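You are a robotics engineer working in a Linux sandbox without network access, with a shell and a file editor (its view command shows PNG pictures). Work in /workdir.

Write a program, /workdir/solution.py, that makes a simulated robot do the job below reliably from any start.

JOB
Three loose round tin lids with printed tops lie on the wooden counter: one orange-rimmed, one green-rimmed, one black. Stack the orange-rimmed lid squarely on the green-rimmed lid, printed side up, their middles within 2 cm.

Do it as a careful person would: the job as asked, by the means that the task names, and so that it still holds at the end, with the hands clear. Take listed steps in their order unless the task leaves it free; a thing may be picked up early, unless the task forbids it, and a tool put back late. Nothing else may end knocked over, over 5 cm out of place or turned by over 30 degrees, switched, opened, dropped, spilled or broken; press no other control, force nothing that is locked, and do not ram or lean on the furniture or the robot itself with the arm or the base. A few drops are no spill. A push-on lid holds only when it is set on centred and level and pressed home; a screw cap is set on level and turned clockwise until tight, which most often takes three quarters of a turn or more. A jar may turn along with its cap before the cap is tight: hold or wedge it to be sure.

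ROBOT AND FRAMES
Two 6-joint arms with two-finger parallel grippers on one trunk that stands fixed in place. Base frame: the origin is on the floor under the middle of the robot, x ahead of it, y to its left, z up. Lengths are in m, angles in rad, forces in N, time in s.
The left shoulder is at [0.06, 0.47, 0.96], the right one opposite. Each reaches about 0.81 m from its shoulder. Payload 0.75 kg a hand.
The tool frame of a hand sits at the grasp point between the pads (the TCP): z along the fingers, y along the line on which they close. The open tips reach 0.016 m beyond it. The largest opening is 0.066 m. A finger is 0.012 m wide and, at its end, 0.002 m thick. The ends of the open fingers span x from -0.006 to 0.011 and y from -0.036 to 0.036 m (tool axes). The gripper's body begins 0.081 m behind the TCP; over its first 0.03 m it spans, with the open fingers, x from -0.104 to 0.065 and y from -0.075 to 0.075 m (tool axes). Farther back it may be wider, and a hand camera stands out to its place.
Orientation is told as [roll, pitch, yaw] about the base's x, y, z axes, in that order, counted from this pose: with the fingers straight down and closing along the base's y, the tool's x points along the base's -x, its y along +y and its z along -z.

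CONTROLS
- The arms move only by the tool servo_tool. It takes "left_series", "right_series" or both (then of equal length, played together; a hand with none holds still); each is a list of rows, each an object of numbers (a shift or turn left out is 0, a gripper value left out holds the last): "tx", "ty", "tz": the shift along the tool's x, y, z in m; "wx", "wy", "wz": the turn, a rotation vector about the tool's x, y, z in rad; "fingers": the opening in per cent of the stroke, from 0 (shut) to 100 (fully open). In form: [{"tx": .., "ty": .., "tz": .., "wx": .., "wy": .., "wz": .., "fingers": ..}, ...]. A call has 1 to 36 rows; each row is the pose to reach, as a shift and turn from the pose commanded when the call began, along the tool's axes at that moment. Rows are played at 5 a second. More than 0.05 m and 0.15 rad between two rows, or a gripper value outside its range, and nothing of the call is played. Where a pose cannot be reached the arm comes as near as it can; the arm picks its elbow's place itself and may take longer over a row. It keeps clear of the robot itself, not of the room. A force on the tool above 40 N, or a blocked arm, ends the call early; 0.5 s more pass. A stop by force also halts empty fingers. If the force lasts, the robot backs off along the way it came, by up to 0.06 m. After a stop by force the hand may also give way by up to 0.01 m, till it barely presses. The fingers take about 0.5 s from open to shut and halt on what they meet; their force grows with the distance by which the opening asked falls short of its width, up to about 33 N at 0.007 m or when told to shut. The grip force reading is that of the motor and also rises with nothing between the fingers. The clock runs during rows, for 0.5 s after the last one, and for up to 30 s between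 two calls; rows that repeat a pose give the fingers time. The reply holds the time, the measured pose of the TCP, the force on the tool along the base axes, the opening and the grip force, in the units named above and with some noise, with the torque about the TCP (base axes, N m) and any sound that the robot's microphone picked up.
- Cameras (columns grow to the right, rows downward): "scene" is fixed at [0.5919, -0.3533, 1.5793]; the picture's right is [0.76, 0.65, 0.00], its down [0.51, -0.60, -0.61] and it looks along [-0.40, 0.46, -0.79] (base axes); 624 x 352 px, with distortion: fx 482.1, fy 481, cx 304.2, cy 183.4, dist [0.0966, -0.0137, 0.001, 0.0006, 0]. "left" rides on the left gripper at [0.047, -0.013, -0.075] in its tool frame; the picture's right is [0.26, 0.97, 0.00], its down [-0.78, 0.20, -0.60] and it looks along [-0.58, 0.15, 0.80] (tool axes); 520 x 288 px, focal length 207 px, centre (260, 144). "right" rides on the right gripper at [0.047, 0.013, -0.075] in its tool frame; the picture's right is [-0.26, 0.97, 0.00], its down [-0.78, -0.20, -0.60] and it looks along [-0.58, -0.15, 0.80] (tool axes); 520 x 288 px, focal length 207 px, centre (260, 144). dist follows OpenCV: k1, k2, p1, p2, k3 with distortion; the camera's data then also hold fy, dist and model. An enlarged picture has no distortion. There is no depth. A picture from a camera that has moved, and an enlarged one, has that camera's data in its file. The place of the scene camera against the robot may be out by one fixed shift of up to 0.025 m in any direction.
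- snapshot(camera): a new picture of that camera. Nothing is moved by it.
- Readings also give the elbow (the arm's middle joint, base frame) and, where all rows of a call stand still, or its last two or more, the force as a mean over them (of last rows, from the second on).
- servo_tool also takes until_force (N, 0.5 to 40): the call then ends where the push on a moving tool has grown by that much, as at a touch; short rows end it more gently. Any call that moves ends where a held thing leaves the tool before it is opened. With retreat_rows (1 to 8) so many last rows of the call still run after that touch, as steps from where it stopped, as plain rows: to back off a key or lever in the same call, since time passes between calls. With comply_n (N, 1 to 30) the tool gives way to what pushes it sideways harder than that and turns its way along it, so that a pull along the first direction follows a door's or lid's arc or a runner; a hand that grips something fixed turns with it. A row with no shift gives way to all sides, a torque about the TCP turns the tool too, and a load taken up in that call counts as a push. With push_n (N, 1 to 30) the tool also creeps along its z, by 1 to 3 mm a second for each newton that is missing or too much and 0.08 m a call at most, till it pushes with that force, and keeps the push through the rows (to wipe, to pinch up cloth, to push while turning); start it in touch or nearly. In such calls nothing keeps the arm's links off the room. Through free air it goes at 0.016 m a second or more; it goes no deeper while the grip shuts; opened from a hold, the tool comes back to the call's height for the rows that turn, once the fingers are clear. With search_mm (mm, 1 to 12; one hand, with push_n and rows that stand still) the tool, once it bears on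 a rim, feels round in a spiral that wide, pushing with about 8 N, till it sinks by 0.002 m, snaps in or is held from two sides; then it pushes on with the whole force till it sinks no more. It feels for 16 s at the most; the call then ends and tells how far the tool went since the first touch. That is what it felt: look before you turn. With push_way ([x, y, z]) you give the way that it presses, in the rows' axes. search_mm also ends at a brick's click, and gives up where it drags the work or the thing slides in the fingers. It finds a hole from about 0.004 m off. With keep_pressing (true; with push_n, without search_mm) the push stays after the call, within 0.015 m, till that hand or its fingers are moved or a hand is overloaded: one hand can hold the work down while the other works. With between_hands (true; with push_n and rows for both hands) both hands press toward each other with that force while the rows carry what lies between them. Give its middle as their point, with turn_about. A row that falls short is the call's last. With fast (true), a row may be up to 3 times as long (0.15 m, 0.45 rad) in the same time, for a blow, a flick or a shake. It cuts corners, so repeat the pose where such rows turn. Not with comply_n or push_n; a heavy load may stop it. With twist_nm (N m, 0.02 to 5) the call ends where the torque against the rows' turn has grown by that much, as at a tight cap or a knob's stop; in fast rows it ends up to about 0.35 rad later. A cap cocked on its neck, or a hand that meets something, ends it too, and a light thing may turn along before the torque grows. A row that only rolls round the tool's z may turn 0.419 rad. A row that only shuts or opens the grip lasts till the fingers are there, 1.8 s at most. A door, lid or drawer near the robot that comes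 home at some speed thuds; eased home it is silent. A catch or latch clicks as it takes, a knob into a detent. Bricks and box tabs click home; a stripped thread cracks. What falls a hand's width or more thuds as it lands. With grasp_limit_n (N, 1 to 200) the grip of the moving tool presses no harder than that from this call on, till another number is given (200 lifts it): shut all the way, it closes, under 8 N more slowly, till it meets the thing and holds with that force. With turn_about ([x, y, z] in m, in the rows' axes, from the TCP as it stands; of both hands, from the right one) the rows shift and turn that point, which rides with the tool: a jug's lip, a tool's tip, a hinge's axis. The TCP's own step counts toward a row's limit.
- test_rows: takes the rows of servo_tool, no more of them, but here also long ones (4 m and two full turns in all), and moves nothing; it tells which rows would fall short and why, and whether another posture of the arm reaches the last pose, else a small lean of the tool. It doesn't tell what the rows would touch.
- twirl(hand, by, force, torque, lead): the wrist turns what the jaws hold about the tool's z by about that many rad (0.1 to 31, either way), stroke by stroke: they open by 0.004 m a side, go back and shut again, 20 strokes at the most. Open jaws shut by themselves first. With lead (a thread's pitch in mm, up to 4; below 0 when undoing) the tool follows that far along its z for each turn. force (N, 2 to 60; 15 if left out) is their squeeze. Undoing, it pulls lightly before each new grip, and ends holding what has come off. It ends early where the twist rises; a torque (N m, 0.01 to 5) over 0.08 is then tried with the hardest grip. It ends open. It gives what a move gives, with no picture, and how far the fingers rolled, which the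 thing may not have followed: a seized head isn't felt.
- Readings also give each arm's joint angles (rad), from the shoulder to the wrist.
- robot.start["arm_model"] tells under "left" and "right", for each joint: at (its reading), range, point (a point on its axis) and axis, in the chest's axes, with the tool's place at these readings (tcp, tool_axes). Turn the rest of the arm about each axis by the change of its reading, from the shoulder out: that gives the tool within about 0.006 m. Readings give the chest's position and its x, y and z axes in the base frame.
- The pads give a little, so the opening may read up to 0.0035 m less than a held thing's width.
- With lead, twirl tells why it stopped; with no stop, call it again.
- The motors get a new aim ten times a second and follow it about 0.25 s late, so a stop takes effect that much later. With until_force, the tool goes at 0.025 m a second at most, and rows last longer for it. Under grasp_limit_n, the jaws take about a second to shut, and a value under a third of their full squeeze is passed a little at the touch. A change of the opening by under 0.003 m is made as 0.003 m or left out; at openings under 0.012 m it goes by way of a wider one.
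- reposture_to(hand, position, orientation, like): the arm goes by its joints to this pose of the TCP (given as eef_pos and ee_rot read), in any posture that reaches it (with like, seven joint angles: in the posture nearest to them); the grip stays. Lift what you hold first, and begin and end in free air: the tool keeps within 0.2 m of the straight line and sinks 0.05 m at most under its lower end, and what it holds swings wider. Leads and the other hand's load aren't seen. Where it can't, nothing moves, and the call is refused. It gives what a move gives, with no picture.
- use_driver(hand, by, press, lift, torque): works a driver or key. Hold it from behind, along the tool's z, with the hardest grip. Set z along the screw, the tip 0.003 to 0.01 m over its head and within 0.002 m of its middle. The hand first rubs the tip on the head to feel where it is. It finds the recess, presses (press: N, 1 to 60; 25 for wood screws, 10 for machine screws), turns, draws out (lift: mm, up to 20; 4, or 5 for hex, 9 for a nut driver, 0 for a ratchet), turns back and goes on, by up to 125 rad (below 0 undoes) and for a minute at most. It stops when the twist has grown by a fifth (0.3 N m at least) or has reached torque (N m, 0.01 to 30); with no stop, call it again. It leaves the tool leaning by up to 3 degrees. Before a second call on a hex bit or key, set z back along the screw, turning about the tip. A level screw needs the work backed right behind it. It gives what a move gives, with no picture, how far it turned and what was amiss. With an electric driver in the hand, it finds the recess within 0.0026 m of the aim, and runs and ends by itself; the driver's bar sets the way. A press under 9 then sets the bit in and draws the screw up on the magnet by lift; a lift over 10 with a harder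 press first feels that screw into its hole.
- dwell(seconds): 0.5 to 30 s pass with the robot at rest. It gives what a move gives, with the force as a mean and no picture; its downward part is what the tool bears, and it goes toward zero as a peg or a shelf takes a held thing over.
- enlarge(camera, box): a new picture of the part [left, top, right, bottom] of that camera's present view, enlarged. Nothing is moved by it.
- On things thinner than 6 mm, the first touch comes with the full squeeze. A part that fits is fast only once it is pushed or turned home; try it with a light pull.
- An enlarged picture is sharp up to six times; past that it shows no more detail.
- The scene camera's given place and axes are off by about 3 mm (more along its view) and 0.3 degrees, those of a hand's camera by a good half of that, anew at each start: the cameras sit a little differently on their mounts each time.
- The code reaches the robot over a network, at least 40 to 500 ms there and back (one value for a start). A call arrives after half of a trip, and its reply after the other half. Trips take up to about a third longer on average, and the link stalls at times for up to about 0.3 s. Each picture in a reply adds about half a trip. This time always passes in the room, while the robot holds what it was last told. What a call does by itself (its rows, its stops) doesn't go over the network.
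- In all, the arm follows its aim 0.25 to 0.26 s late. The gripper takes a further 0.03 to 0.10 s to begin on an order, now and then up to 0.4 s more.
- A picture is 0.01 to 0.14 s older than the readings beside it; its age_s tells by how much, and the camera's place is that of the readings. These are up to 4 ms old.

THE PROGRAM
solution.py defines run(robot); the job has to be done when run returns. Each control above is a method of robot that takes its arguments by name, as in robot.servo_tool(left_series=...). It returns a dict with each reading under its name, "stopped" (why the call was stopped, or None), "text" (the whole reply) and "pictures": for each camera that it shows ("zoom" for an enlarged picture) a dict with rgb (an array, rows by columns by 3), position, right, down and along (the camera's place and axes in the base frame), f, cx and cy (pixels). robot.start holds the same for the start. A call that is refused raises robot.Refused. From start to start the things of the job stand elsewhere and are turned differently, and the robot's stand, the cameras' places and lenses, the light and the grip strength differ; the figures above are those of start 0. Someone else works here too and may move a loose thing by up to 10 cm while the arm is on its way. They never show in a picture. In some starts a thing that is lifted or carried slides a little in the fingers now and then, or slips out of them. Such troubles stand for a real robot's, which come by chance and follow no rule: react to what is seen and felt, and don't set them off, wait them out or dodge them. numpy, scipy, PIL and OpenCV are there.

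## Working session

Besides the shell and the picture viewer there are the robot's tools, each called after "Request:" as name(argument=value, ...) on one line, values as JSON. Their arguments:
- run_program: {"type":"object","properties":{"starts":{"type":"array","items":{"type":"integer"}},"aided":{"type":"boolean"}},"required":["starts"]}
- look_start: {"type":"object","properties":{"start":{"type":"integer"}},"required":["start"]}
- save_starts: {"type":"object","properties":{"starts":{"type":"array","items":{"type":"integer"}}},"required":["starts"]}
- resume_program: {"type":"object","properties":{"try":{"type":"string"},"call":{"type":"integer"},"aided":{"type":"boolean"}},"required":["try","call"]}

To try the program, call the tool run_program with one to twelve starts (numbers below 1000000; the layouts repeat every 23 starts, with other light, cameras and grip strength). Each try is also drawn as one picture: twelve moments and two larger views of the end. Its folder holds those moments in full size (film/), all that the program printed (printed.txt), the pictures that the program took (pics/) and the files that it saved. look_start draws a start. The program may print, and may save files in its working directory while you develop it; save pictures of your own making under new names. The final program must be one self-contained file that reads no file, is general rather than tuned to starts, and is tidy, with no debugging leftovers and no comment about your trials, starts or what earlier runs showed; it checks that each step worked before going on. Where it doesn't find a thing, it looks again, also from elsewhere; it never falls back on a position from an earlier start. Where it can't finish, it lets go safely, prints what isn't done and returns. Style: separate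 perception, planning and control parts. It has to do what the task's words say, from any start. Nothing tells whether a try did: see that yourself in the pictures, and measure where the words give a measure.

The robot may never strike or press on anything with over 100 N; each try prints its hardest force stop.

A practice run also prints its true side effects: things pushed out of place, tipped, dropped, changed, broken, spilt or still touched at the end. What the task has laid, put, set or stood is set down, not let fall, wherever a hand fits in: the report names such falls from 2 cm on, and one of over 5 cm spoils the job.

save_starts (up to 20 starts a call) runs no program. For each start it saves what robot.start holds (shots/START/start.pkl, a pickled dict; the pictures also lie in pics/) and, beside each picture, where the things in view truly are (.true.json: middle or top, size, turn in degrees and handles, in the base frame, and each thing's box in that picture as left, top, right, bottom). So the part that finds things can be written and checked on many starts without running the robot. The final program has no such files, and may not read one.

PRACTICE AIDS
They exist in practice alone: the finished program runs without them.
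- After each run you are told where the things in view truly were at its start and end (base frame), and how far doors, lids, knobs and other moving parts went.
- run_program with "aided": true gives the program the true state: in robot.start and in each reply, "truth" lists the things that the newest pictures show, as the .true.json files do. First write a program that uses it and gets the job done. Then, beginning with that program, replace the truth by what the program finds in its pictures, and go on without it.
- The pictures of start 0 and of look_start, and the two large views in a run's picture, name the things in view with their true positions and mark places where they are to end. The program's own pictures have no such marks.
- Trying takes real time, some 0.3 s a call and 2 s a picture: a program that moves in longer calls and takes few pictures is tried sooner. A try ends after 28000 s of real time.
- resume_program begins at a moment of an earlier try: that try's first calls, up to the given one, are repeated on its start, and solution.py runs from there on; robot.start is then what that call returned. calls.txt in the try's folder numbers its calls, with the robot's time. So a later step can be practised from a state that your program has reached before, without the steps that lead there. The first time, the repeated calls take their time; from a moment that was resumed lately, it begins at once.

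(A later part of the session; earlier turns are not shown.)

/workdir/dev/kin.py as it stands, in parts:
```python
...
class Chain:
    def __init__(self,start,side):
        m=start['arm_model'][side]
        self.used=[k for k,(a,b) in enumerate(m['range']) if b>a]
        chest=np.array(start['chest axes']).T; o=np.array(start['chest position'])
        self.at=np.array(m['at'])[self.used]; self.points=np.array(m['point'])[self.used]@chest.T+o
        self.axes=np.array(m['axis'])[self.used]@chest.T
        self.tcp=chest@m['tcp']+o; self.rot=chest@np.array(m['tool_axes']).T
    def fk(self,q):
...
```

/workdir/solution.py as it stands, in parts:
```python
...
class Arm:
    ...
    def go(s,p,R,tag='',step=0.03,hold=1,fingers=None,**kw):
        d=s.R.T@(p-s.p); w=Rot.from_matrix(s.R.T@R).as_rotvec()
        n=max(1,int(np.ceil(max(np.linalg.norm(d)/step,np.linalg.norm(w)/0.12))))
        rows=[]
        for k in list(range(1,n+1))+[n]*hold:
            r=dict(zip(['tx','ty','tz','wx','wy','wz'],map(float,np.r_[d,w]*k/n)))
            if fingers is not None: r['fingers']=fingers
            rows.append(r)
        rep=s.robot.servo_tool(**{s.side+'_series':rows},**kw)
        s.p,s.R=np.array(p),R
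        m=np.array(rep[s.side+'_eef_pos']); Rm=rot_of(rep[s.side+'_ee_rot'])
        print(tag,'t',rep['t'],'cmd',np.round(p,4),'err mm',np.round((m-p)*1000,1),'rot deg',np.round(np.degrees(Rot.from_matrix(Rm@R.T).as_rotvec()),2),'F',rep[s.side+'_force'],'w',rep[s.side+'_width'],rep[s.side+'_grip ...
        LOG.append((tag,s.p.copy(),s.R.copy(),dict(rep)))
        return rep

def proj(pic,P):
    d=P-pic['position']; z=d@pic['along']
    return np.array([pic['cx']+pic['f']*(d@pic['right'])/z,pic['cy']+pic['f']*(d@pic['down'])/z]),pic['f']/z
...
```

```bash
cd /workdir; cat > dev/main.py <<'E'
"""Stack the orange-rimmed tin lid on the green-rimmed one.

The scene camera finds the lids roughly. From there on the hand's own camera guides the hand: it
measures each lid against the fingertips, and the hand's true tilt against the level lids.
Lengths are in m, angles in rad.
"""
from dataclasses import dataclass, replace

import cv2
import numpy as np
from scipy.ndimage import gaussian_filter1d, map_coordinates
from scipy.spatial.transform import Rotation

# ----------------------------------------------------------------------------------------------
# Geometry
# ----------------------------------------------------------------------------------------------

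UP = np.array([0.0, 0.0, 1.0])
FINGERS_DOWN = np.diag([-1.0, 1.0, -1.0])
ANGLES = np.linspace(0, 2 * np.pi, 96, endpoint=False)
CIRCLE = np.column_stack([np.cos(ANGLES), np.sin(ANGLES), np.zeros_like(ANGLES)])

LID_RADIUS = 0.0295
LID_HEIGHT = 0.009
LID_CHAMFER = 0.001
PRINT_RADIUS = 0.0251

FULL_OPENING = 0.066
# Outline of a fingertip as the hand camera sees it (tool axes, y counted from the pad's face).
FINGER_OUTLINE = np.array([[0.0120, 0.0132, -0.004], [0.0092, 0.0, 0.016],
                           [-0.0010, 0.0, 0.016], [-0.0081, 0.0018, -0.004]])
# Midway between those corners of the two fingertips that are lowest when the hand leans outward.
TIP = FINGER_OUTLINE[1]


def unit(vectors):
    return vectors / np.maximum(np.linalg.norm(vectors, axis=-1, keepdims=True), 1e-12)


def turn(rotvec):
    return Rotation.from_rotvec(rotvec).as_matrix()


def rotvec_of(matrix):
    return Rotation.from_matrix(matrix).as_rotvec()


def angle_between(a, b):
    return np.arctan2(np.linalg.norm(np.cross(a, b)), a @ b)


def swing(a, b):
    """The least rotation that takes direction a to direction b."""
    return turn(unit(np.cross(a, b)) * angle_between(a, b))


def level_direction(heading):
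    return np.array([np.cos(heading), np.sin(heading), 0.0])


@dataclass
class Pose:
    position: np.ndarray
    rotation: np.ndarray

    def __matmul__(self, other):
        return Pose(self.place(other.position), self.rotation @ other.rotation)

    def inverse(self):
        return Pose(-self.rotation.T @ self.position, self.rotation.T)

    def place(self, points):
        return self.position + points @ self.rotation.T

    def shifted(self, shift):
        return Pose(self.position + shift, self.rotation)


@dataclass
class Lid:
    top: np.ndarray         # middle of the printed face
    normal: np.ndarray      # out of the printed face
    support: float = 0.0    # share of its visible contours that the picture confirms

    @property
    def bottom(self):
        return self.top - LID_HEIGHT * self.normal

    @property
    def pose(self):
        return Pose(self.top, swing(UP, self.normal))

    def carried_by(self, pose):
        return replace(self, top=pose.place(self.top), normal=pose.rotation @ self.normal)

    def hull(self, margin=0.0):
        rim = CIRCLE * (LID_RADIUS + margin)
        return self.pose.place(np.vstack([rim + margin * UP, rim - (LID_HEIGHT + margin) * UP]))


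def finger_outline(sign, opening):
    return (FINGER_OUTLINE + [0.0, opening / 2, 0.0]) * [1, sign, 1]


# ----------------------------------------------------------------------------------------------
# Perception
# ----------------------------------------------------------------------------------------------

# Channel and sign of the outward step at the edge of the print, and at the lid's outline.
EDGES = {"orange": (("hue", -1), ("hue", 1)), "green": (("blue", -1), ("hue", -1))}
MAP_CELL = 0.002
SURE_SUPPORT = 0.65
SURFACE_LEVELS = np.arange(0.76, 1.07, 0.04)
WORK_AREA = np.array([[0.1, -0.8], [0.95, 0.8]])


@dataclass
class Lens:
    pose: Pose              # columns of its rotation: right, down, along
    focal: np.ndarray
    middle: np.ndarray
    size: np.ndarray
    distortion: np.ndarray

    @classmethod
    def of(cls, picture):
        u, _, vt = np.linalg.svd(np.column_stack([picture[k] for k in ("right", "down", "along")]))
        return cls(Pose(np.array(picture["position"], float), u @ vt),
                   np.array([picture["f"], picture.get("fy", picture["f"])]),
                   np.array([picture["cx"], picture["cy"]]) - 0.5,
                   np.array(picture["rgb"].shape[1::-1]),
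                   np.array(picture.get("dist", np.zeros(5))))

    @property
    def eye(self):
        return self.pose.position

    def project(self, points):
        local = (points - self.eye) @ self.pose.rotation
        flat = np.clip(local[..., :2] / np.maximum(local[..., 2:], 1e-3), -50, 50)
        if self.distortion.any():
            k1, k2, p1, p2, k3 = self.distortion
            x, y = np.moveaxis(np.clip(flat, -1.5, 1.5), -1, 0)
            r2 = x * x + y * y
            gain = 1 + r2 * (k1 + r2 * (k2 + r2 * k3))
            flat = np.stack([x * gain + 2 * p1 * x * y + p2 * (r2 + 2 * x * x),
                             y * gain + 2 * p2 * x * y + p1 * (r2 + 2 * y * y)], -1)
        return flat * self.focal + self.middle

    def pixels_per_metre(self, point):
        return self.focal[0] / max((point - self.eye) @ self.pose.rotation[:, 2], 0.03)

    def box_around(self, points):
        """A box of the picture's shape that holds the points, as far as the picture does."""
        pixels = np.clip(self.project(points), 0, self.size)
        low, high = pixels.min(0), pixels.max(0)
        half = self.size / 2 * np.clip(((high - low) / self.size).max(), 1 / 6, 0.9)
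        centre = np.clip((low + high) / 2, half, self.size - half)
        return [int(round(value)) for value in np.r_[centre - half, centre + half]]


class View:
    """A picture, its lens, and the part of it that no known thing hides."""

    def __init__(self, lens, rgb):
        self.lens = lens
        self.smooth = cv2.GaussianBlur(np.asarray(rgb, np.float32), (0, 0), 0.6)
        red, green, blue = cv2.split(np.log(self.smooth + 8.0))
        self.channels = {"hue": green - red, "yellow": green - blue, "blue": blue, "light": green}
        self.free = np.ones(red.shape, np.uint8)

    def hide(self, points):
        hull = cv2.convexHull(self.lens.project(points).round().astype(np.int32))
        cv2.fillConvexPoly(self.free, hull, 0)

    def sees(self, pixels):
        return map_coordinates(self.free, [pixels[..., 1], pixels[..., 0]], order=0) > 0

    def sample(self, image, pixels):
        return map_coordinates(image, [pixels[..., 1], pixels[..., 0]], order=1, mode="nearest")

    def contour(self, points, tangents):
        """Pixels of a contour in space, and the picture's normals to it."""
        pixels = self.lens.project(points)
        along = unit(self.lens.project(points + 1e-4 * tangents) - pixels)
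        return pixels, np.column_stack([-along[:, 1], along[:, 0]])

    def find_edges(self, image, pixels, normals, reach):
        """Place and steepness of the best rise of the image along each normal."""
        steps = np.arange(-reach - 1.5, reach + 1.51, 0.5)
        profiles = self.sample(image, pixels[:, None] + steps[:, None] * normals[:, None])
        slope = 2 * gaussian_filter1d(profiles, 1.2, axis=1, order=1, mode="nearest")
        inner = slope[:, 1:-1]
        peaks = (inner >= slope[:, :-2]) & (inner > slope[:, 2:])
        merit = np.where(peaks, inner * np.exp(-0.5 * (steps[1:-1] / reach) ** 2), 0)
        best = merit.argmax(1) + 1
        a, b, c = (slope[np.arange(len(pixels)), best + k] for k in (-1, 0, 1))
        offset = steps[best] + 0.25 * np.clip((a - c) / np.minimum(a - 2 * b + c, -1e-9), -1, 1)
        return pixels + offset[:, None] * normals, np.where(merit.max(1) > 0, b, 0)


def robust_fit(misses, x, usable, reach, prior):
    """Gauss-Newton steps that shrink misses(x) (pixels) and prior @ x, discounting outliers."""
    for _ in range(4):
        miss = misses(x)
        jacobian = np.column_stack([misses(x + step) - miss for step in 1e-5 * np.eye(len(x))]) / 1e-5
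        weight = usable / np.sqrt(1 + (4 * miss / reach) ** 2) / (0.75 * reach)
        x = x - np.linalg.lstsq(np.vstack([jacobian * weight[:, None], prior]),
                                np.r_[miss * weight, prior @ x], rcond=None)[0]
    return x


def lid_contours(eye):
    """The edge of the print and the outline seen from eye, all in the lid's own axes."""
    section = np.array([[LID_RADIUS - LID_CHAMFER, 0], [LID_RADIUS, -LID_CHAMFER],
                        [LID_RADIUS, -LID_HEIGHT]])
    across_view = np.column_stack([np.full(len(CIRCLE), eye[2]), LID_RADIUS - CIRCLE @ eye])
    radius, level = section[(across_view @ section.T).argmax(1)].T
    return np.vstack([CIRCLE * PRINT_RADIUS, CIRCLE * radius[:, None] + np.outer(level, UP)])


def fit_lid(view, colour, guess, tilt_sd, height_sd):
    """Fit the lid's model to the edges near the guess; None if too little of it shows."""
    lens, start = view.lens, guess.pose
    tangents = np.tile(np.cross(UP, CIRCLE), (2, 1))
    halves = np.split(np.arange(len(tangents)), 2)
    prior = np.diag([0, 0, 1 / height_sd, 1 / tilt_sd, 1 / tilt_sd])

    def pose_of(x):
        return start @ Pose(x[:3], turn([x[3], x[4], 0]))

    def misses(x):
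        return ((lens.project(pose_of(x).place(model)) - found) * normals).sum(1)

    x = np.zeros(5)
    for metres in (0.006, 0.004, 0.002, 0.001, 0.0005):
        pose = pose_of(x)
        scale = lens.pixels_per_metre(pose.position)
        reach = max(2.0, metres * scale)
        model = lid_contours(pose.inverse().place(lens.eye))
        pixels, normals = view.contour(pose.place(model), tangents @ pose.rotation.T)
        found, steepness = pixels.copy(), np.zeros(len(model))
        for half, (channel, sign) in zip(halves, EDGES[colour]):
            found[half], steepness[half] = view.find_edges(
                sign * view.channels[channel], pixels[half], normals[half], reach)
        visible = view.sees(pixels + 2 * normals) & view.sees(pixels - 2 * normals)
        usable = visible & (steepness > 0.008) & view.sees(found)
        if usable.sum() < 16:
            return None
        x = robust_fit(misses, x, usable, reach, prior)
        if np.abs(x[3:]).max() > 1.0 or np.linalg.norm(x[:3]) > 0.1:
            return None
    confirmed = usable & (np.abs(misses(x)) < max(0.8, 0.0004 * scale))
    pose = pose_of(x)
    return Lid(pose.position, pose.rotation[:, 2], confirmed.sum() / max(visible.sum(), 28))


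def has_rim_colour(view, colour, lid):
    ring = CIRCLE * (PRINT_RADIUS + LID_RADIUS - LID_CHAMFER) / 2
    facing = CIRCLE @ lid.pose.inverse().place(view.lens.eye) > LID_RADIUS
    wall = CIRCLE[facing] * LID_RADIUS - LID_HEIGHT / 2 * UP
    pixels = view.lens.project(lid.pose.place(np.vstack([ring, wall])))
    pixels = pixels[view.sees(pixels)]
    if len(pixels) < 8:
        return False
    hue, yellow = (np.median(view.sample(view.channels[name], pixels)) for name in ("hue", "yellow"))
    if colour == "orange":
        return hue < -0.12 and yellow > 0.25
    return hue > -0.08 and yellow > 0.05


def level_grid(area, level):
    xs, ys = (np.arange(low, high, MAP_CELL) for low, high in area.T)
    return np.stack([*np.meshgrid(xs, ys, indexing="ij"), np.full((len(xs), len(ys)), level)], -1)


def ring_response(view, colour, grid):
    """How much each place of a level grid looks like the middle of that lid's top."""
    away = unit(grid[..., :2] - view.lens.eye[:2])
    scale = view.lens.focal[0] / np.linalg.norm(grid.mean((0, 1)) - view.lens.eye)

    def edge_field(edge, drop):
        channel, sign = edge
        pixels = view.lens.project(grid - drop * UP).astype(np.float32)
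        smooth = cv2.GaussianBlur(view.channels[channel], (0, 0), max(0.3, 0.4 * MAP_CELL * scale))
        flat = cv2.remap(smooth, pixels, None, cv2.INTER_LINEAR, borderMode=cv2.BORDER_REPLICATE)
        seen = cv2.remap(view.free, pixels, None, cv2.INTER_NEAREST)
        slope = np.stack(np.gradient(flat), -1) * seen[..., None]
        return sign * slope / (np.linalg.norm(slope, axis=-1, keepdims=True) + 0.03)

    def votes(field, radius):
        span = np.arange(-18, 19) * MAP_CELL
        offsets = np.stack(np.meshgrid(span, span, indexing="ij"), -1)
        band = np.exp(-0.5 * ((np.linalg.norm(offsets, axis=-1) - radius) / (0.6 * MAP_CELL)) ** 2)
        kernel = unit(offsets) * (band / band.sum())[..., None]
        return sum(cv2.filter2D(field[..., k].astype(np.float32), -1, kernel[..., k],
                                borderType=cv2.BORDER_CONSTANT) for k in (0, 1))

    print_edge, outline_edge = EDGES[colour]
    far, near = edge_field(outline_edge, 0.0), edge_field(outline_edge, LID_HEIGHT)
    outline = far * ((far * away).sum(-1) > 0)[..., None] + near * ((near * away).sum(-1) < 0)[..., None]
    return votes(outline, LID_RADIUS) + votes(edge_field(print_edge, 0.0), PRINT_RADIUS)


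def lid_candidates(view, colour, area, levels, count):
    """The likeliest places of a level lid, best first, one for each line of sight."""
    eye, peaks = view.lens.eye, []
    for level in levels[levels < eye[2] - 0.03]:
        grid = level_grid(area, level)
        response = ring_response(view, colour, grid)
        crest = (response == cv2.dilate(response, np.ones((11, 11)))) & (response > 0.15)
        peaks += zip(response[crest], grid[crest])
    chosen = []
    for _, top in sorted(peaks, key=lambda peak: -peak[0]):
        sight = unit(top - eye)
        if all(np.linalg.norm(np.cross(lid.top - eye, sight)) > LID_RADIUS / 2 for lid in chosen):
            chosen.append(Lid(top, UP))
        if len(chosen) == count:
            break
    return chosen


def square_around(point, half):
    return point[:2] + np.array([[-half], [half]])


def measure_lid(view, colour, guess, tilt_sd=0.1, height_sd=0.02):
    """The lid at or within a few centimetres of the guess, or None."""
    def seeds():
        yield guess
        levels = guess.top[2] + min(height_sd, 0.008) * np.array([-1, 0, 1])
        for lid in lid_candidates(view, colour, square_around(guess.top, 0.07), levels, 3):
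            yield replace(lid, normal=guess.normal)

    best = None
    for seed in seeds():
        lid = fit_lid(view, colour, seed, tilt_sd, height_sd)
        if lid and lid.support > (best.support if best else SURE_SUPPORT) and has_rim_colour(view, colour, lid):
            best = lid
        if best and best.support > 0.8:
            break
    return best


def fit_mount_shift(view, tool):
    """How far the hand camera sits from its given place (tool axes), told by the open fingertips."""
    shares = np.linspace(0.25, 0.75, 10)[:, None]
    points, tangents = [], []
    for sign in (1, -1):
        corners = finger_outline(sign, FULL_OPENING)
        for a, b in zip(corners, corners[1:]):
            points.append(a + shares * (b - a))
            tangents.append(np.tile(sign * unit(b - a), (len(shares), 1)))
    points, tangents = np.vstack(points), np.vstack(tangents) @ tool.rotation.T

    def misses(shift):
        return ((view.lens.project(tool.place(points - shift)) - found) * normals).sum(1)

    shift = np.zeros(3)
    for reach in (10, 6, 3, 2):
        pixels, normals = view.contour(tool.place(points - shift), tangents)
        found, steepness = view.find_edges(view.smooth[..., 1], pixels, normals, reach)
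        shift = robust_fit(misses, shift, steepness > 3, reach, np.eye(3) / 0.005)
    confirmed = (steepness > 3) & (np.abs(misses(shift)) < 0.6)
    return shift if confirmed.mean() > 0.6 else None


def clutter_around(view, lid):
    """Points of the counter around a lid where the picture shows something else than wood."""
    points = level_grid(square_around(lid.top, 0.07), lid.bottom[2])[::2, ::2].reshape(-1, 3)
    view.hide(lid.hull(0.002))
    pixels = view.lens.project(points)
    seen = view.sees(pixels)
    if not seen.any():
        return points[seen]
    hue, yellow = (view.sample(view.channels[name], pixels[seen]) for name in ("hue", "yellow"))
    return points[seen][(hue > np.median(hue) + 0.12) | (yellow < 0.4 * np.median(yellow))]


class Camera:
    """Takes pictures and finds lids in them."""

    def __init__(self, robot, name):
        self.robot, self.name = robot, name
        self.given = Lens.of(robot.start["pictures"][name])

    def lens(self):
        return self.given

    def view_of(self, picture):
        return View(Lens.of(picture), picture["rgb"])

    def whole(self):
        return self.view_of(self.robot.snapshot(camera=self.name)["pictures"][self.name])

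    def close_up(self, lids, margin=0.012):
        box = self.lens().box_around(np.vstack([lid.hull(margin) for lid in lids]))
        return self.view_of(self.robot.enlarge(camera=self.name, box=box)["pictures"]["zoom"])

    def search(self, colour, near=None, behind=None):
        """Look for a lid all over the picture, or around near; behind is a lid that may hide it."""
        def masked(view):
            if behind:
                view.hide(behind.hull(0.0005))
            return view

        area, levels = WORK_AREA, SURFACE_LEVELS
        if near:
            area, levels = square_around(near.top, 0.2), near.top[2] + np.arange(-0.03, 0.031, 0.015)
        for guess in lid_candidates(masked(self.whole()), colour, area, levels, 3):
            lid = measure_lid(masked(self.close_up([guess])), colour, guess)
            if lid and angle_between(lid.normal, UP) < 0.5:
                return lid
        return None


class HandCamera(Camera):
    """The camera of one hand. It gives places in that arm's readings, set level by the lids."""

    def __init__(self, robot, arm):
        super().__init__(robot, arm.side)
        self.arm = arm
        self.given_mount = arm.reading.inverse() @ self.given.pose
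        self.mount = self.given_mount
        self.levelled = False

    def lens(self):
        return replace(self.given, pose=self.arm.tool @ self.mount)

    def view_of(self, picture):
        lens = Lens.of(picture)
        self.arm.take_reading(lens.pose @ self.given_mount.inverse())
        view = View(replace(lens, pose=self.arm.tool @ self.mount), picture["rgb"])
        for sign in (1, -1):
            back, near, far, inner = finger_outline(sign, self.arm.opening - 0.002)
            finger = np.array([near + 3.5 * (back - near), near, far, far + 3.5 * (inner - far)])
            view.hide(self.arm.tool.place(np.vstack([finger + [0.001, 0, 0.001], finger - [0.001, 0, 0]])))
        return view

    def calibrate(self):
        shift = fit_mount_shift(self.whole(), self.arm.tool)
        if shift is not None:
            self.mount = self.mount.shifted(shift)

    def level_by(self, lid):
        """Correct the hand's tilt by a lid that lies flat; gives the lid as it then appears."""
        if self.levelled and angle_between(lid.normal, UP) > np.radians(4):
            return lid
        self.levelled = True
        before = self.arm.tool
        self.arm.tilt_error = swing(lid.normal, UP) @ self.arm.tilt_error
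        return lid.carried_by(self.arm.tool @ before.inverse())


# ----------------------------------------------------------------------------------------------
# Planning
# ----------------------------------------------------------------------------------------------

TIP_HEIGHT = 0.0015     # of the fingertips over the lid's underside
TIP_SETBACK = 0.001     # of the fingertips short of the lid's middle
CARRY_GAP = 0.022       # between the carried lid and the top of a lying one
LOOK_STANDOFF = (0.08, 0.10)
LEANS = np.radians([30, 33, 36, 39, 42, 45, 48])
MAX_STRETCH = 0.99


class Chain:
    """Kinematics of one arm."""

    def __init__(self, start, side):
        model = start["arm_model"][side]
        chest = Pose(np.array(start["chest position"]), np.array(start["chest axes"]).T)
        moving = [k for k, (low, high) in enumerate(model["range"]) if high > low]
        self.points = chest.place(np.array(model["point"])[moving])
        self.axes = unit(np.array(model["axis"])[moving] @ chest.rotation.T)
        self.tool = chest @ Pose(np.array(model["tcp"]), turn(rotvec_of(np.array(model["tool_axes"]).T)))
        self.shoulder, elbow, _, wrist = self.points[1:5]
        self.length = np.linalg.norm(elbow - self.shoulder) + np.linalg.norm(wrist - elbow)
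        self.wrist = self.tool.inverse().place(wrist)

    def forward(self, joints):
        """The tool's pose and Jacobian; joint angles are counted from the model's."""
        moved, points, axes = Pose(np.zeros(3), np.eye(3)), [], []
        for point, axis, angle in zip(self.points, self.axes, joints):
            points.append(moved.place(point))
            axes.append(moved.rotation @ axis)
            rotation = turn(axis * angle)
            moved = moved @ Pose(point - rotation @ point, rotation)
        tool = moved @ self.tool
        return tool, np.vstack([np.cross(axes, tool.position - points).T, np.transpose(axes)])

    def solve(self, goal, joints):
        for _ in range(40):
            tool, jacobian = self.forward(joints)
            miss = np.r_[goal.position - tool.position, rotvec_of(goal.rotation @ tool.rotation.T)]
            if np.abs(miss).max() < 1e-5:
                break
            joints = joints + np.linalg.solve(jacobian.T @ jacobian + 1e-3 * np.eye(6), jacobian.T @ miss)
        return joints

    def stretch(self, pose):
        """The share of the arm's full length that a pose takes."""
        return np.linalg.norm(pose.place(self.wrist) - self.shoulder) / self.length

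    def heading_to(self, point):
        return np.arctan2(point[1] - self.shoulder[1], point[0] - self.shoulder[0])


@dataclass
class Grip:
    """How a hand takes a lid: it leans outward along the heading, with a finger at either side."""
    side: str
    heading: float
    lean: float

    def rotation(self, normal=UP):
        leaning = Rotation.from_euler("yz", [-self.lean, self.heading]).as_matrix()
        return swing(UP, normal) @ leaning @ FINGERS_DOWN

    def axes(self, lid):
        """Columns: ahead, to the left and up, in the lid's plane."""
        return lid.pose.rotation @ turn(self.heading * UP)

    def pose(self, lid, standoff=(0.0, 0.0)):
        """The tool's pose at the lid, or so far back from it and over it."""
        back, up = standoff
        tip = lid.bottom + self.axes(lid) @ [-TIP_SETBACK - back, 0.0, TIP_HEIGHT + up]
        rotation = self.rotation(lid.normal)
        return Pose(tip - rotation @ TIP, rotation)


def lid_on(lid, gap=0.0):
    return Lid(lid.top + (LID_HEIGHT + gap) * UP, UP)


def points_under_fingers(grip, lid, clutter):
    ahead, left, _ = ((clutter - lid.bottom) @ grip.axes(lid)).T
    return np.sum((ahead > -0.022) & (ahead < 0.012) & (np.abs(left) < 0.046))


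def plan_grip(chains, source, target, clutter, failed):
    """The best grip that takes the source lid and sets it on the target; None if out of reach."""
    options = []
    for side, chain in chains.items():
        for swivel in np.radians([0, 15, -15, 30, -30, 45, -45, 60, -60]):
            for lean in LEANS:
                grip = Grip(side, chain.heading_to(source.top) + swivel, lean)
                setting = replace(grip, heading=chain.heading_to(target.top))
                stretch = max(chain.stretch(grip.pose(source)),
                              chain.stretch(setting.pose(lid_on(target, CARRY_GAP))))
                if stretch > MAX_STRETCH:
                    continue
                repeats = sum(old.side == side and abs(old.heading - grip.heading) < 0.2 for old in failed)
                cost = (lean + 0.5 * abs(swivel) + 0.3 * stretch + 8 * max(stretch - 0.955, 0)
                        + 0.1 * points_under_fingers(grip, source, clutter) + 0.3 * repeats)
                options.append((cost, grip))
    return min(options, key=lambda option: option[0])[1] if options else None


def setting_pose(chain, grip, held, target, gap):
    """The tool's pose that has the held lid (tool axes) over the target, as level as the arm can."""
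    upright = replace(grip, heading=chain.heading_to(target.top)).rotation()
    levelling = rotvec_of(swing(upright @ held.normal, UP))
    for share in (1.0, 0.75, 0.5, 0.25, 0.0):
        rotation = turn(share * levelling) @ upright
        droop = LID_RADIUS * np.sin(angle_between(rotation @ held.normal, UP))
        pose = Pose(target.top + (gap + droop) * UP - rotation @ held.bottom, rotation)
        if chain.stretch(pose) < MAX_STRETCH and angle_between(rotation[:, 2], -UP) < LEANS[-1] + 0.05:
            break
    return pose


# ----------------------------------------------------------------------------------------------
# Control
# ----------------------------------------------------------------------------------------------

ROW_TIME = 0.2
TRAVEL_SPEED, CARRY_SPEED, FINE_SPEED = 0.12, 0.06, 0.02
GRIP_FORCE = 20
# Friction holds a joint until its aim has moved back by at least this much.
JOINT_PLAY = np.array([0.002, 0.020, 0.012, 0.004, 0.010, 0.006])
ATTEMPTS = 6
WELL_CENTRED = 0.007


class Setback(Exception):
    """A step did not work out."""


class Arm:
    """Moves one arm by its readings, making up for the friction of its joints."""

    def __init__(self, robot, side):
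        self.robot, self.side = robot, side
        self.chain = Chain(robot.start, side)
        self.joints = np.zeros(6)
        self.ways = np.zeros(6)
        self.tilt_error = np.eye(3)
        self._take_reply(robot.start)
        self.aim = self.reading

    @property
    def tool(self):
        return Pose(self.reading.position, self.tilt_error @ self.reading.rotation)

    def take_reading(self, pose):
        self.reading = pose
        self.joints = self.chain.solve(pose, self.joints)

    def _take_reply(self, reply):
        rotation = Rotation.from_euler("xyz", reply[f"{self.side}_ee_rot"]).as_matrix() @ FINGERS_DOWN
        self.take_reading(Pose(np.array(reply[f"{self.side}_eef_pos"]), rotation))
        self.opening = reply[f"{self.side}_width"]

    def _servo(self, rows, **options):
        try:
            reply = self.robot.servo_tool(**{f"{self.side}_series": rows}, **options)
        except self.robot.Refused as refusal:
            raise Setback(f"a move was refused ({refusal})") from refusal
        self._take_reply(reply)
        if reply["stopped"]:
            self.aim, self.ways = self.reading, np.zeros(6)
            raise Setback(f"the {self.side} arm was stopped ({reply['stopped']})")

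    def _glide(self, goal, speed):
        """One call toward the goal, along a straight line."""
        start = self.reading
        shift, twist = goal.position - start.position, rotvec_of(goal.rotation @ start.rotation.T)
        needed = 1.5 * max(np.linalg.norm(shift) / (speed * ROW_TIME), np.linalg.norm(twist) / 0.08, 1)
        count = min(int(np.ceil(needed)), 35)
        progress = np.linspace(0, 1, count + 1)[1:]
        joints = turning_point = self.joints
        bias = self.chain.solve(self.aim, joints) - joints - self.ways * JOINT_PLAY / 2
        rows, origin, ways = [], self.aim.inverse(), self.ways
        for share in progress ** 2 * (3 - 2 * progress) * min(count / needed, 1):
            waypoint = Pose(start.position + share * shift, turn(share * twist) @ start.rotation)
            joints = self.chain.solve(waypoint, joints)
            going = np.abs(joints - turning_point) > 0.0012
            ways = np.where(going, np.sign(joints - turning_point), ways)
            turning_point = np.where(going, joints, turning_point)
            aim = self.chain.forward(joints + bias + ways * JOINT_PLAY / 2)[0]
            row = origin @ aim
            values = np.r_[row.position, rotvec_of(row.rotation)].tolist()
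            rows.append(dict(zip(("tx", "ty", "tz", "wx", "wy", "wz"), values)))
        self._servo(rows + rows[-1:])
        self.aim, self.ways = aim, ways

    def move(self, goal, speed, tolerance=0.005, tries=4):
        """Bring the tool to the goal; tells how far off it stays."""
        goal = Pose(goal.position, self.tilt_error.T @ goal.rotation)
        for _ in range(tries):
            self._glide(goal, speed)
            miss = np.linalg.norm(goal.position - self.reading.position)
            if miss < tolerance:
                break
        return miss

    def open(self):
        self._servo([{"fingers": 100}] * 3)

    def shut(self):
        self._servo([{"fingers": 0}] * 4, grasp_limit_n=GRIP_FORCE)

    def park(self):
        place = self.chain.shoulder * [1, 0.85, 1] + [0.22, 0.0, 0.18]
        self.move(Pose(place, FINGERS_DOWN), TRAVEL_SPEED, tolerance=0.03)


class Job:
    def __init__(self, robot):
        self.arms = {side: Arm(robot, side) for side in ("left", "right")}
        self.hand_cameras = {side: HandCamera(robot, arm) for side, arm in self.arms.items()}
        self.scene = Camera(robot, "scene")
        self.lids = {}          # last seen, by colour
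        self.grip = None
        self.failed_grips = []
        self.held = None        # the orange lid in the tool's axes, while it is held

    @property
    def arm(self):
        return self.arms[self.grip.side]

    @property
    def camera(self):
        return self.hand_cameras[self.grip.side]

    def run(self):
        trouble = None
        for _ in range(ATTEMPTS):
            try:
                self.survey()
                self.pick_up()
                self.set_on_green()
                self.check_stack()
                print("The orange lid lies on the green one.")
                break
            except Setback as setback:
                trouble = setback
                print(f"Setback: {setback}.")
                self.let_go()
        else:
            print(f"Not done: the orange lid is not stacked on the green one, as {trouble}.")

    def survey(self):
        for colour in ("orange", "green"):
            behind = self.lids["orange"] if colour == "green" else None
            lid = self.scene.search(colour, self.lids.get(colour), behind)
            if not lid:
                raise Setback(f"the {colour} lid was not found")
            self.lids[colour] = lid

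    def plan(self, clutter=np.empty((0, 3))):
        chains = {side: arm.chain for side, arm in self.arms.items()}
        grip = plan_grip(chains, self.lids["orange"], self.lids["green"], clutter, self.failed_grips)
        if not grip:
            raise Setback("no arm reaches both lids")
        return grip

    def hover(self, grip):
        self.grip = grip
        for arm in self.arms.values():
            near = min(np.linalg.norm(lid.top - arm.reading.position) for lid in self.lids.values())
            if arm is not self.arm and near < 0.45:
                arm.park()
        self.arm.move(grip.pose(self.lids["orange"], LOOK_STANDOFF), TRAVEL_SPEED, tolerance=0.015)

    def pick_up(self):
        self.hover(self.plan())
        arm, camera, grip = self.arm, self.camera, self.grip
        camera.calibrate()
        lid = camera.search("orange", self.lids["orange"])
        if not lid:
            raise Setback("the orange lid is not where it was seen")
        lid = self.lids["orange"] = camera.level_by(lid)
        for standoff, allowed in (((0.025, 0.045), (0.01, 0.01, 0.01)), ((0.011, 0.02), (0.004, 0.002, 0.004)),
                                  ((0.005, 0.009), (0.003, 0.0012, 0.003)), ((0.0, 0.0), (0.003, 0.003, 0.0015))):
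            for _ in range(4):
                arm.move(grip.pose(lid, standoff), CARRY_SPEED if standoff[1] > 0.03 else FINE_SPEED, tries=1)
                seen = measure_lid(camera.close_up([lid]), "orange", lid)
                if not seen or np.linalg.norm(seen.top - lid.top) > 0.025:
                    raise Setback("the orange lid has moved")
                lid = self.lids["orange"] = camera.level_by(seen)
                miss = (arm.tool.place(TIP) - grip.pose(lid, standoff).place(TIP)) @ grip.axes(lid)
                self.note("approach", standoff, miss)
                if (np.abs(miss) < allowed).all():
                    break
            else:
                self.failed_grips.append(grip)
                raise Setback("the fingers did not get beside the orange lid")
        arm.shut()
        self.held = lid.carried_by(arm.tool.inverse())
        self.check_hold()
        arm.move(arm.tool.shifted((LID_HEIGHT + CARRY_GAP) * UP), CARRY_SPEED)
        self.check_hold()

    def note(self, *args):
        pass

    def check_hold(self):
        if not 2 * LID_RADIUS - 0.012 < self.arm.opening < 2 * LID_RADIUS + 0.003:
            self.held = None
            raise Setback("the orange lid is not in the fingers")

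    def look_under_hand(self):
        """Measure the held lid anew, and the green one if it lies under it."""
        self.check_hold()
        green = self.lids["green"]
        expected = self.held.carried_by(self.arm.tool)
        view = self.camera.close_up([expected, green], margin=0.008)
        orange = measure_lid(view, "orange", expected, tilt_sd=0.3)
        if not orange:
            raise Setback("the held lid can't be made out")
        self.held = orange.carried_by(self.arm.tool.inverse())
        view.hide(orange.hull(0.0005))
        return orange, measure_lid(view, "green", green, tilt_sd=0.02, height_sd=0.004)

    def set_on_green(self):
        arm, grip = self.arm, self.grip
        level = self.lids["orange"].top[2]
        self.lids["green"] = Lid(np.r_[self.lids["green"].top[:2], level], UP)
        for gap, allowed in ((CARRY_GAP, 0.005), (0.008, 0.0025)):
            for _ in range(5):
                arm.move(setting_pose(arm.chain, grip, self.held, self.lids["green"], gap), CARRY_SPEED if gap > 0.01 else FINE_SPEED, tries=1)
                orange, green = self.look_under_hand()
                if not green:
                    raise Setback("the green lid is not where it was seen")
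                self.lids["green"] = green
                miss = orange.bottom - green.top - gap * UP
                self.note("set", gap, miss, orange.normal, green.normal, self.held.bottom)
                if np.linalg.norm(miss[:2]) < allowed and abs(miss[2]) < 0.004:
                    break
            else:
                raise Setback("the held lid did not get over the green one")
        arm.move(setting_pose(arm.chain, grip, self.held, green, -0.0015), FINE_SPEED, tolerance=0.003, tries=2)
        orange, green = self.look_under_hand()
        self.note("down", green and orange.bottom - green.top)
        self.lids["orange"] = orange
        self.held = None
        self.grip = replace(grip, heading=arm.chain.heading_to(orange.top))
        arm.open()
        self.withdraw()

    def withdraw(self):
        arm = self.arm
        back = -level_direction(self.grip.heading)
        arm.move(arm.tool.shifted(0.008 * back + 0.02 * UP), FINE_SPEED)
        arm.move(self.grip.pose(self.lids["orange"], LOOK_STANDOFF), CARRY_SPEED, tolerance=0.015)

    def check_stack(self):
        view = self.camera.close_up([self.lids["orange"]])
        orange = measure_lid(view, "orange", self.lids["orange"])
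        if not orange:
            raise Setback("the orange lid is not where it was set down")
        view.hide(orange.hull(0.0005))
        green = measure_lid(view, "green", Lid(orange.bottom, orange.normal), tilt_sd=0.02, height_sd=0.002)
        self.note("check", green and orange.bottom - green.top, orange.normal)
        if not green or np.linalg.norm(orange.bottom - green.top) > WELL_CENTRED:
            raise Setback("the orange lid does not lie squarely on the green one")

    def let_go(self):
        if self.grip:
            self.arm.open()
            self.withdraw()


def run(robot):
    Job(robot).run()
E
cat > dev/tail.py <<'E'


# ---- development logging ----
import pickle as _pk
np.set_printoptions(precision=1, suppress=True, linewidth=200)
_LOG = []; _OUT = []
def _say(*a): _OUT.append(' '.join(str(x) for x in a))
def _mm(x): return np.round(np.array(x) * 1000, 1) if isinstance(x, (np.ndarray, tuple, float)) else x
Job.note = lambda self, *a: _say('  NOTE', *[_mm(x) for x in a])
_g = Arm._glide
def _glide(self, goal, speed):
    a = self.reading.position
    _g(self, goal, speed)
    _say('   glide', self.side[0], 'by', _mm(goal.position - a), 'miss', _mm(self.reading.position - goal.position), 'deg', np.degrees(rotvec_of(self.reading.rotation @ goal.rotation.T)), 'F', self._F)
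Arm._glide = _glide
_t = Arm._take_reply
def _take(self, r):
    _t(self, r); self._F = r[self.side + '_force']
    if r.get('stopped'): _say('STOPPED', r['stopped'])
    if getattr(self, '_w', None) is None or abs(self._w - self.opening) > 0.0007: _say('   width', self.side[0], self.opening, r[self.side + '_grip_force'], 't', r['t'])
    self._w = self.opening
Arm._take_reply = _take
_m = measure_lid
def measure_lid(view, colour, guess, *a, **k):
    r = _m(view, colour, guess, *a, **k)
    _LOG.append((view.lens.__dict__ | {'pose': view.lens.pose.__dict__}, view.smooth.astype(np.uint8), view.free.copy(), colour, guess.__dict__, a, k, r and r.__dict__))
    _say('   measure', len(_LOG) - 1, colour, r and (f'top {_mm(r.top)} d {_mm(r.top - guess.top)} tilt {np.degrees(r.normal[:2])} sup {r.support:.2f}'))
    return r
_f = fit_mount_shift
def fit_mount_shift(*a):
    r = _f(*a); _say('   mount', _mm(r)); return r
_p = plan_grip
def plan_grip(ch, s, t, c, f):
    r = _p(ch, s, t, c, f); _say('  PLAN', r and (r.side, round(np.degrees(r.heading - ch[r.side].heading_to(s.top))), round(np.degrees(r.lean)), round(ch[r.side].stretch(r.pose(s)), 3)), 'clutter', len(c)); return r
_print = print
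def print(*a):
    _say('PRINT', *a); _print(*a)
_run = run
def run(robot):
    try:
        _run(robot)
    finally:
        open('trace.txt', 'w').write('\n'.join(_OUT) + '\n')
        _pk.dump(_LOG, open('log.pkl', 'wb'))
E
cat dev/main.py dev/tail.py > solution.py; python3 -c "import solution"
```

```text
(no output)
```

Request:
run_program(starts=[0])

```text
start 0: the program ran to its end; ended at 65 s after 41 calls; force stops 0; side effects: none; picture: runs/005_start0/film.png
truly, at the start (base frame, m): tin lid middle [0.47, -0.029, 0.904], turned 0.0 degrees; tin lid middle [0.4, -0.109, 0.904], turned 0.0 degrees; tin lid middle [0.55, -0.149, 0.904], turned 0.0 degrees; heart sticker pack middle [0.49, -0.365, 0.909], turned 90.0 degrees; customer tray middle [0.49, -0.38, 0.91], turned 0.0 degrees; fish sticker pack middle [0.49, -0.465, 0.909], turned 90.0 degrees; card reader power switch middle [0.72, -0.21, 0.95], turned to 70.0 degrees (shut 0.0, open 70.0); squishy toy middle [0.7, 0.009, 0.926]; card reader middle [0.72, -0.16, 0.917], turned 0.0 degrees
truly, at the end (base frame, m): tin lid middle [0.4, -0.109, 0.913], turned -2.0 degrees; tin lid middle [0.4, -0.11, 0.904], turned -1.0 degrees; tin lid middle [0.55, -0.149, 0.904], turned 0.0 degrees; heart sticker pack middle [0.49, -0.365, 0.909], turned 90.0 degrees; customer tray middle [0.49, -0.38, 0.91], turned 0.0 degrees; card reader middle [0.72, -0.16, 0.917], turned 0.0 degrees; squishy toy middle [0.7, 0.009, 0.926]
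truly, parts that move: card reader power switch turns from 0 (shut) to 70 (open) degrees: 70 at the start, 70 to 70 on the way, 70 at the end; rolls drawer slides from 0 (shut) to 475 (open) mm: 0 at the start, 0 to 0 on the way, 0 at the end
The orange lid lies on the green one.
```

```bash
cd /workdir; cat runs/005_start0/trace.txt
```

```text
   width l 0.066 0.0 t 0.0
   width r 0.066 0.0 t 0.0
   measure 0 orange top [472.3 -34.5 927. ] d [ -5.7  15.5 -33. ] tilt [-0.8  0.9] sup 0.97
   measure 1 green top [ 401.  -111.4  920.4] d [-11.   14.6 -39.6] tilt [-0.3  0.2] sup 0.95
  PLAN ('right', 0, 30, np.float64(0.861)) clutter 0
   glide l by [ -5.6 347.   80.6] miss [-0.1  2.6 -1.9] deg [-0.3  0.5 -0.2] F [10.2, -4.8, 6.7]
   glide r by [105.1  79.3 -22.2] miss [-0.6 -0.5 -0.2] deg [0.  0.2 0.2] F [1.6, 3.2, 6.9]
   mount [-3.6  0.2  2.8]
   measure 2 orange top [471.9 -29.  908.8] d [ 3.6  3.4 -3.2] tilt [-2.6  2.4] sup 0.84
   glide r by [ 34.9  49.3 -73.1] miss [ 2.5 -1.  -1.9] deg [-0.1  0.4 -0.1] F [-11.8, -15.3, -1.9]
   measure 3 orange top [467.  -23.8 908.8] d [ 1.1 -0.1 -0.2] tilt [ 0.  -0.1] sup 0.83
  NOTE approach [25. 45.] [-0.  -0.2 -0.9]
   glide r by [  9.4  10.2 -24.1] miss [ 0.   0.3 -0.4] deg [-0.1 -0.1  0.2] F [-13.2, -13.5, -0.7]
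   measure 4 orange top [467.2 -24.3 908.6] d [ 0.1 -0.4 -0.2] tilt [0.1 0.1] sup 0.78
  NOTE approach [11. 20.] [0.2 2.  0.6]
   glide r by [  5.5   2.9 -11.6] miss [ 1.6  0.9 -0.7] deg [0.4 0.2 0.3] F [-14.7, -15.3, -2.9]
   measure 5 orange top [467.4 -24.3 908. ] d [ 0.2 -0.1 -0.7] tilt [-0.2 -0.2] sup 0.77
  NOTE approach [5. 9.] [1.3 1.3 0.4]
   glide r by [-0.1 -1.8 -0.4] miss [ 2.3 -0.9 -2.8] deg [-0.3  0.  -0.1] F [11.2, 12.5, 1.6]
   measure 6 orange top [467.6 -24.5 908.3] d [ 0.2 -0.1  0.4] tilt [-0.1 -0.1] sup 0.80
  NOTE approach [5. 9.] [ 0.  -1.2 -2.4]
   glide r by [ 2.5  4.2 -6.6] miss [-0.2 -1.4  1.1] deg [-0.1  0.2  0.2] F [-13.9, -13.6, -0.5]
   measure 7 orange top [467.6 -24.5 908.1] d [ 0.   0.1 -0.2] tilt [-0.   0.1] sup 0.79
  NOTE approach [0. 0.] [-1.4  0.5  1.9]
   glide r by [ 1.3  0.7 -1.9] miss [3.5 0.2 1. ] deg [ 0.5 -0.6 -0.1] F [-3.9, -3.4, 3.1]
   measure 8 orange top [467.7 -24.6 908.2] d [ 0.1 -0.1  0.1] tilt [ 0. -0.] sup 0.79
  NOTE approach [0. 0.] [ 2.4 -1.1  1.7]
   glide r by [-2.2 -0.8 -1.6] miss [-0.5 -1.1 -1.7] deg [-0.2  0.4  0.3] F [-9.2, -10.3, -0.4]
   measure 9 orange top [467.6 -24.5 908.2] d [-0.   0.1 -0.1] tilt [-0. -0.] sup 0.80
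  NOTE approach [0. 0.] [-1.6  0.7 -0.6]
   width r 0.0582 19.1 t 37.8
   glide r by [ 0.  0. 31.] miss [ -1.7  -1.3 -14.2] deg [-1.   1.1  0. ] F [-1.9, -0.9, -10.7]
   glide r by [ 1.7  1.3 14.2] miss [ 1.  -1.3  0.5] deg [-0.3 -0.  -0.4] F [0.3, -0.4, -7.6]
   glide r by [-67.6 -85.6  -0.5] miss [-0.8  1.7  6.5] deg [ 0.7 -0.7  0.2] F [11.4, 13.8, -0.3]
   measure 10 orange top [ 399.8 -109.2  945.4] d [-0.5  0.4 -0.3] tilt [-0.8 -1. ] sup 0.90
   measure 11 green top [ 397.1 -104.7  908.3] d [-3.9  6.7  0.2] tilt [0.1 0.1] sup 0.92
  NOTE set 22.0 [ 2.8 -4.4  6. ] [-13.7 -16.9 999.8] [   1.1    1.3 1000. ] [ 7.4 -0.1 18. ]
   glide r by [-2.6  4.7 -6. ] miss [ 0.7 -2.3  4.4] deg [ 0.5 -0.3  0.3] F [-10.3, -12.8, -3.3]
   measure 12 orange top [ 397.1 -105.7  944.8] d [-0.8  1.3  1.1] tilt [-0.4 -0.4] sup 0.90
   measure 13 green top [ 397.7 -104.8  908.2] d [ 0.6 -0.1 -0.1] tilt [0.2 0. ] sup 0.93
  NOTE set 22.0 [-0.6 -0.8  5.6] [  -6.4   -6.2 1000. ] [   2.8    0.2 1000. ] [ 7.4 -0.1 17.9]
   glide r by [ 0.7  0.9 -5.5] miss [ 2.   0.3 -0.2] deg [ 0.4  0.1 -0.2] F [-8.6, -12.0, -1.1]
   measure 14 orange top [ 398.6 -103.8  940. ] d [-1.1  0.7  1. ] tilt [ 0.1 -0.3] sup 0.89
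   measure 15 green top [ 397.9 -104.7  908.3] d [0.2 0.1 0.1] tilt [ 0.3 -0. ] sup 0.94
  NOTE set 22.0 [0.7 1.  0.7] [   1.5   -4.9 1000. ] [   5.2   -0.2 1000. ] [ 7.4 -0.1 18. ]
   glide r by [ -0.7  -0.9 -14.7] miss [ 1.3  0.3 -1. ] deg [ 0.4 -0.1  0.1] F [-0.1, 2.0, 5.8]
   measure 16 orange top [ 397.6 -103.7  925.2] d [-1.5  0.7  0.9] tilt [-0.  -0.4] sup 0.84
   measure 17 green top [ 397.4 -104.4  908.4] d [-0.5  0.3  0.1] tilt [ 0.5 -0. ] sup 0.96
  NOTE set 8.0 [ 0.2  0.8 -0.1] [  -0.8   -7.4 1000. ] [   8.5   -0.  1000. ] [ 7.4 -0.1 17.8]
   glide r by [-0.2 -0.7 -9.4] miss [ 1.8 -1.6  1.1] deg [-0.1 -0.2 -0. ] F [2.5, 0.8, 9.2]
   measure 18 orange top [ 398.1 -105.6  917.8] d [-1.2  0.4  0.9] tilt [-0.1  0.2] sup 0.95
   measure 19 green top [ 397.4 -104.8  908.4] d [ 0.  -0.4  0.1] tilt [ 0.5 -0. ] sup 1.00
  NOTE down [ 0.7 -0.9  0.4]
   width r 0.066 0.0 t 55.8
   glide r by [-5.4 -5.9 20. ] miss [-2.5 -1.3 -8.7] deg [-1.   0.9  0.1] F [7.3, 7.9, -4.4]
   glide r by [2.5 1.3 8.7] miss [0.  1.6 0.7] deg [ 0.1 -0.3  0.3] F [0.0, 0.6, -6.9]
   glide r by [-49.8 -52.1  83.1] miss [ 0.1 -0.9  4.3] deg [ 0.5 -0.  -0.1] F [10.4, 10.8, 1.5]
   measure 20 orange top [ 395.7 -103.2  917.5] d [-2.4  2.5 -0.3] tilt [0.1 0.3] sup 0.96
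   measure 21 green top [ 396.9 -104.   907.9] d [ 1.2 -0.8 -0.6] tilt [-0.2  0. ] sup 0.97
  NOTE check [-1.2  0.8  0.6] [   1.1    4.6 1000. ]
PRINT The orange lid lies on the green one.
```

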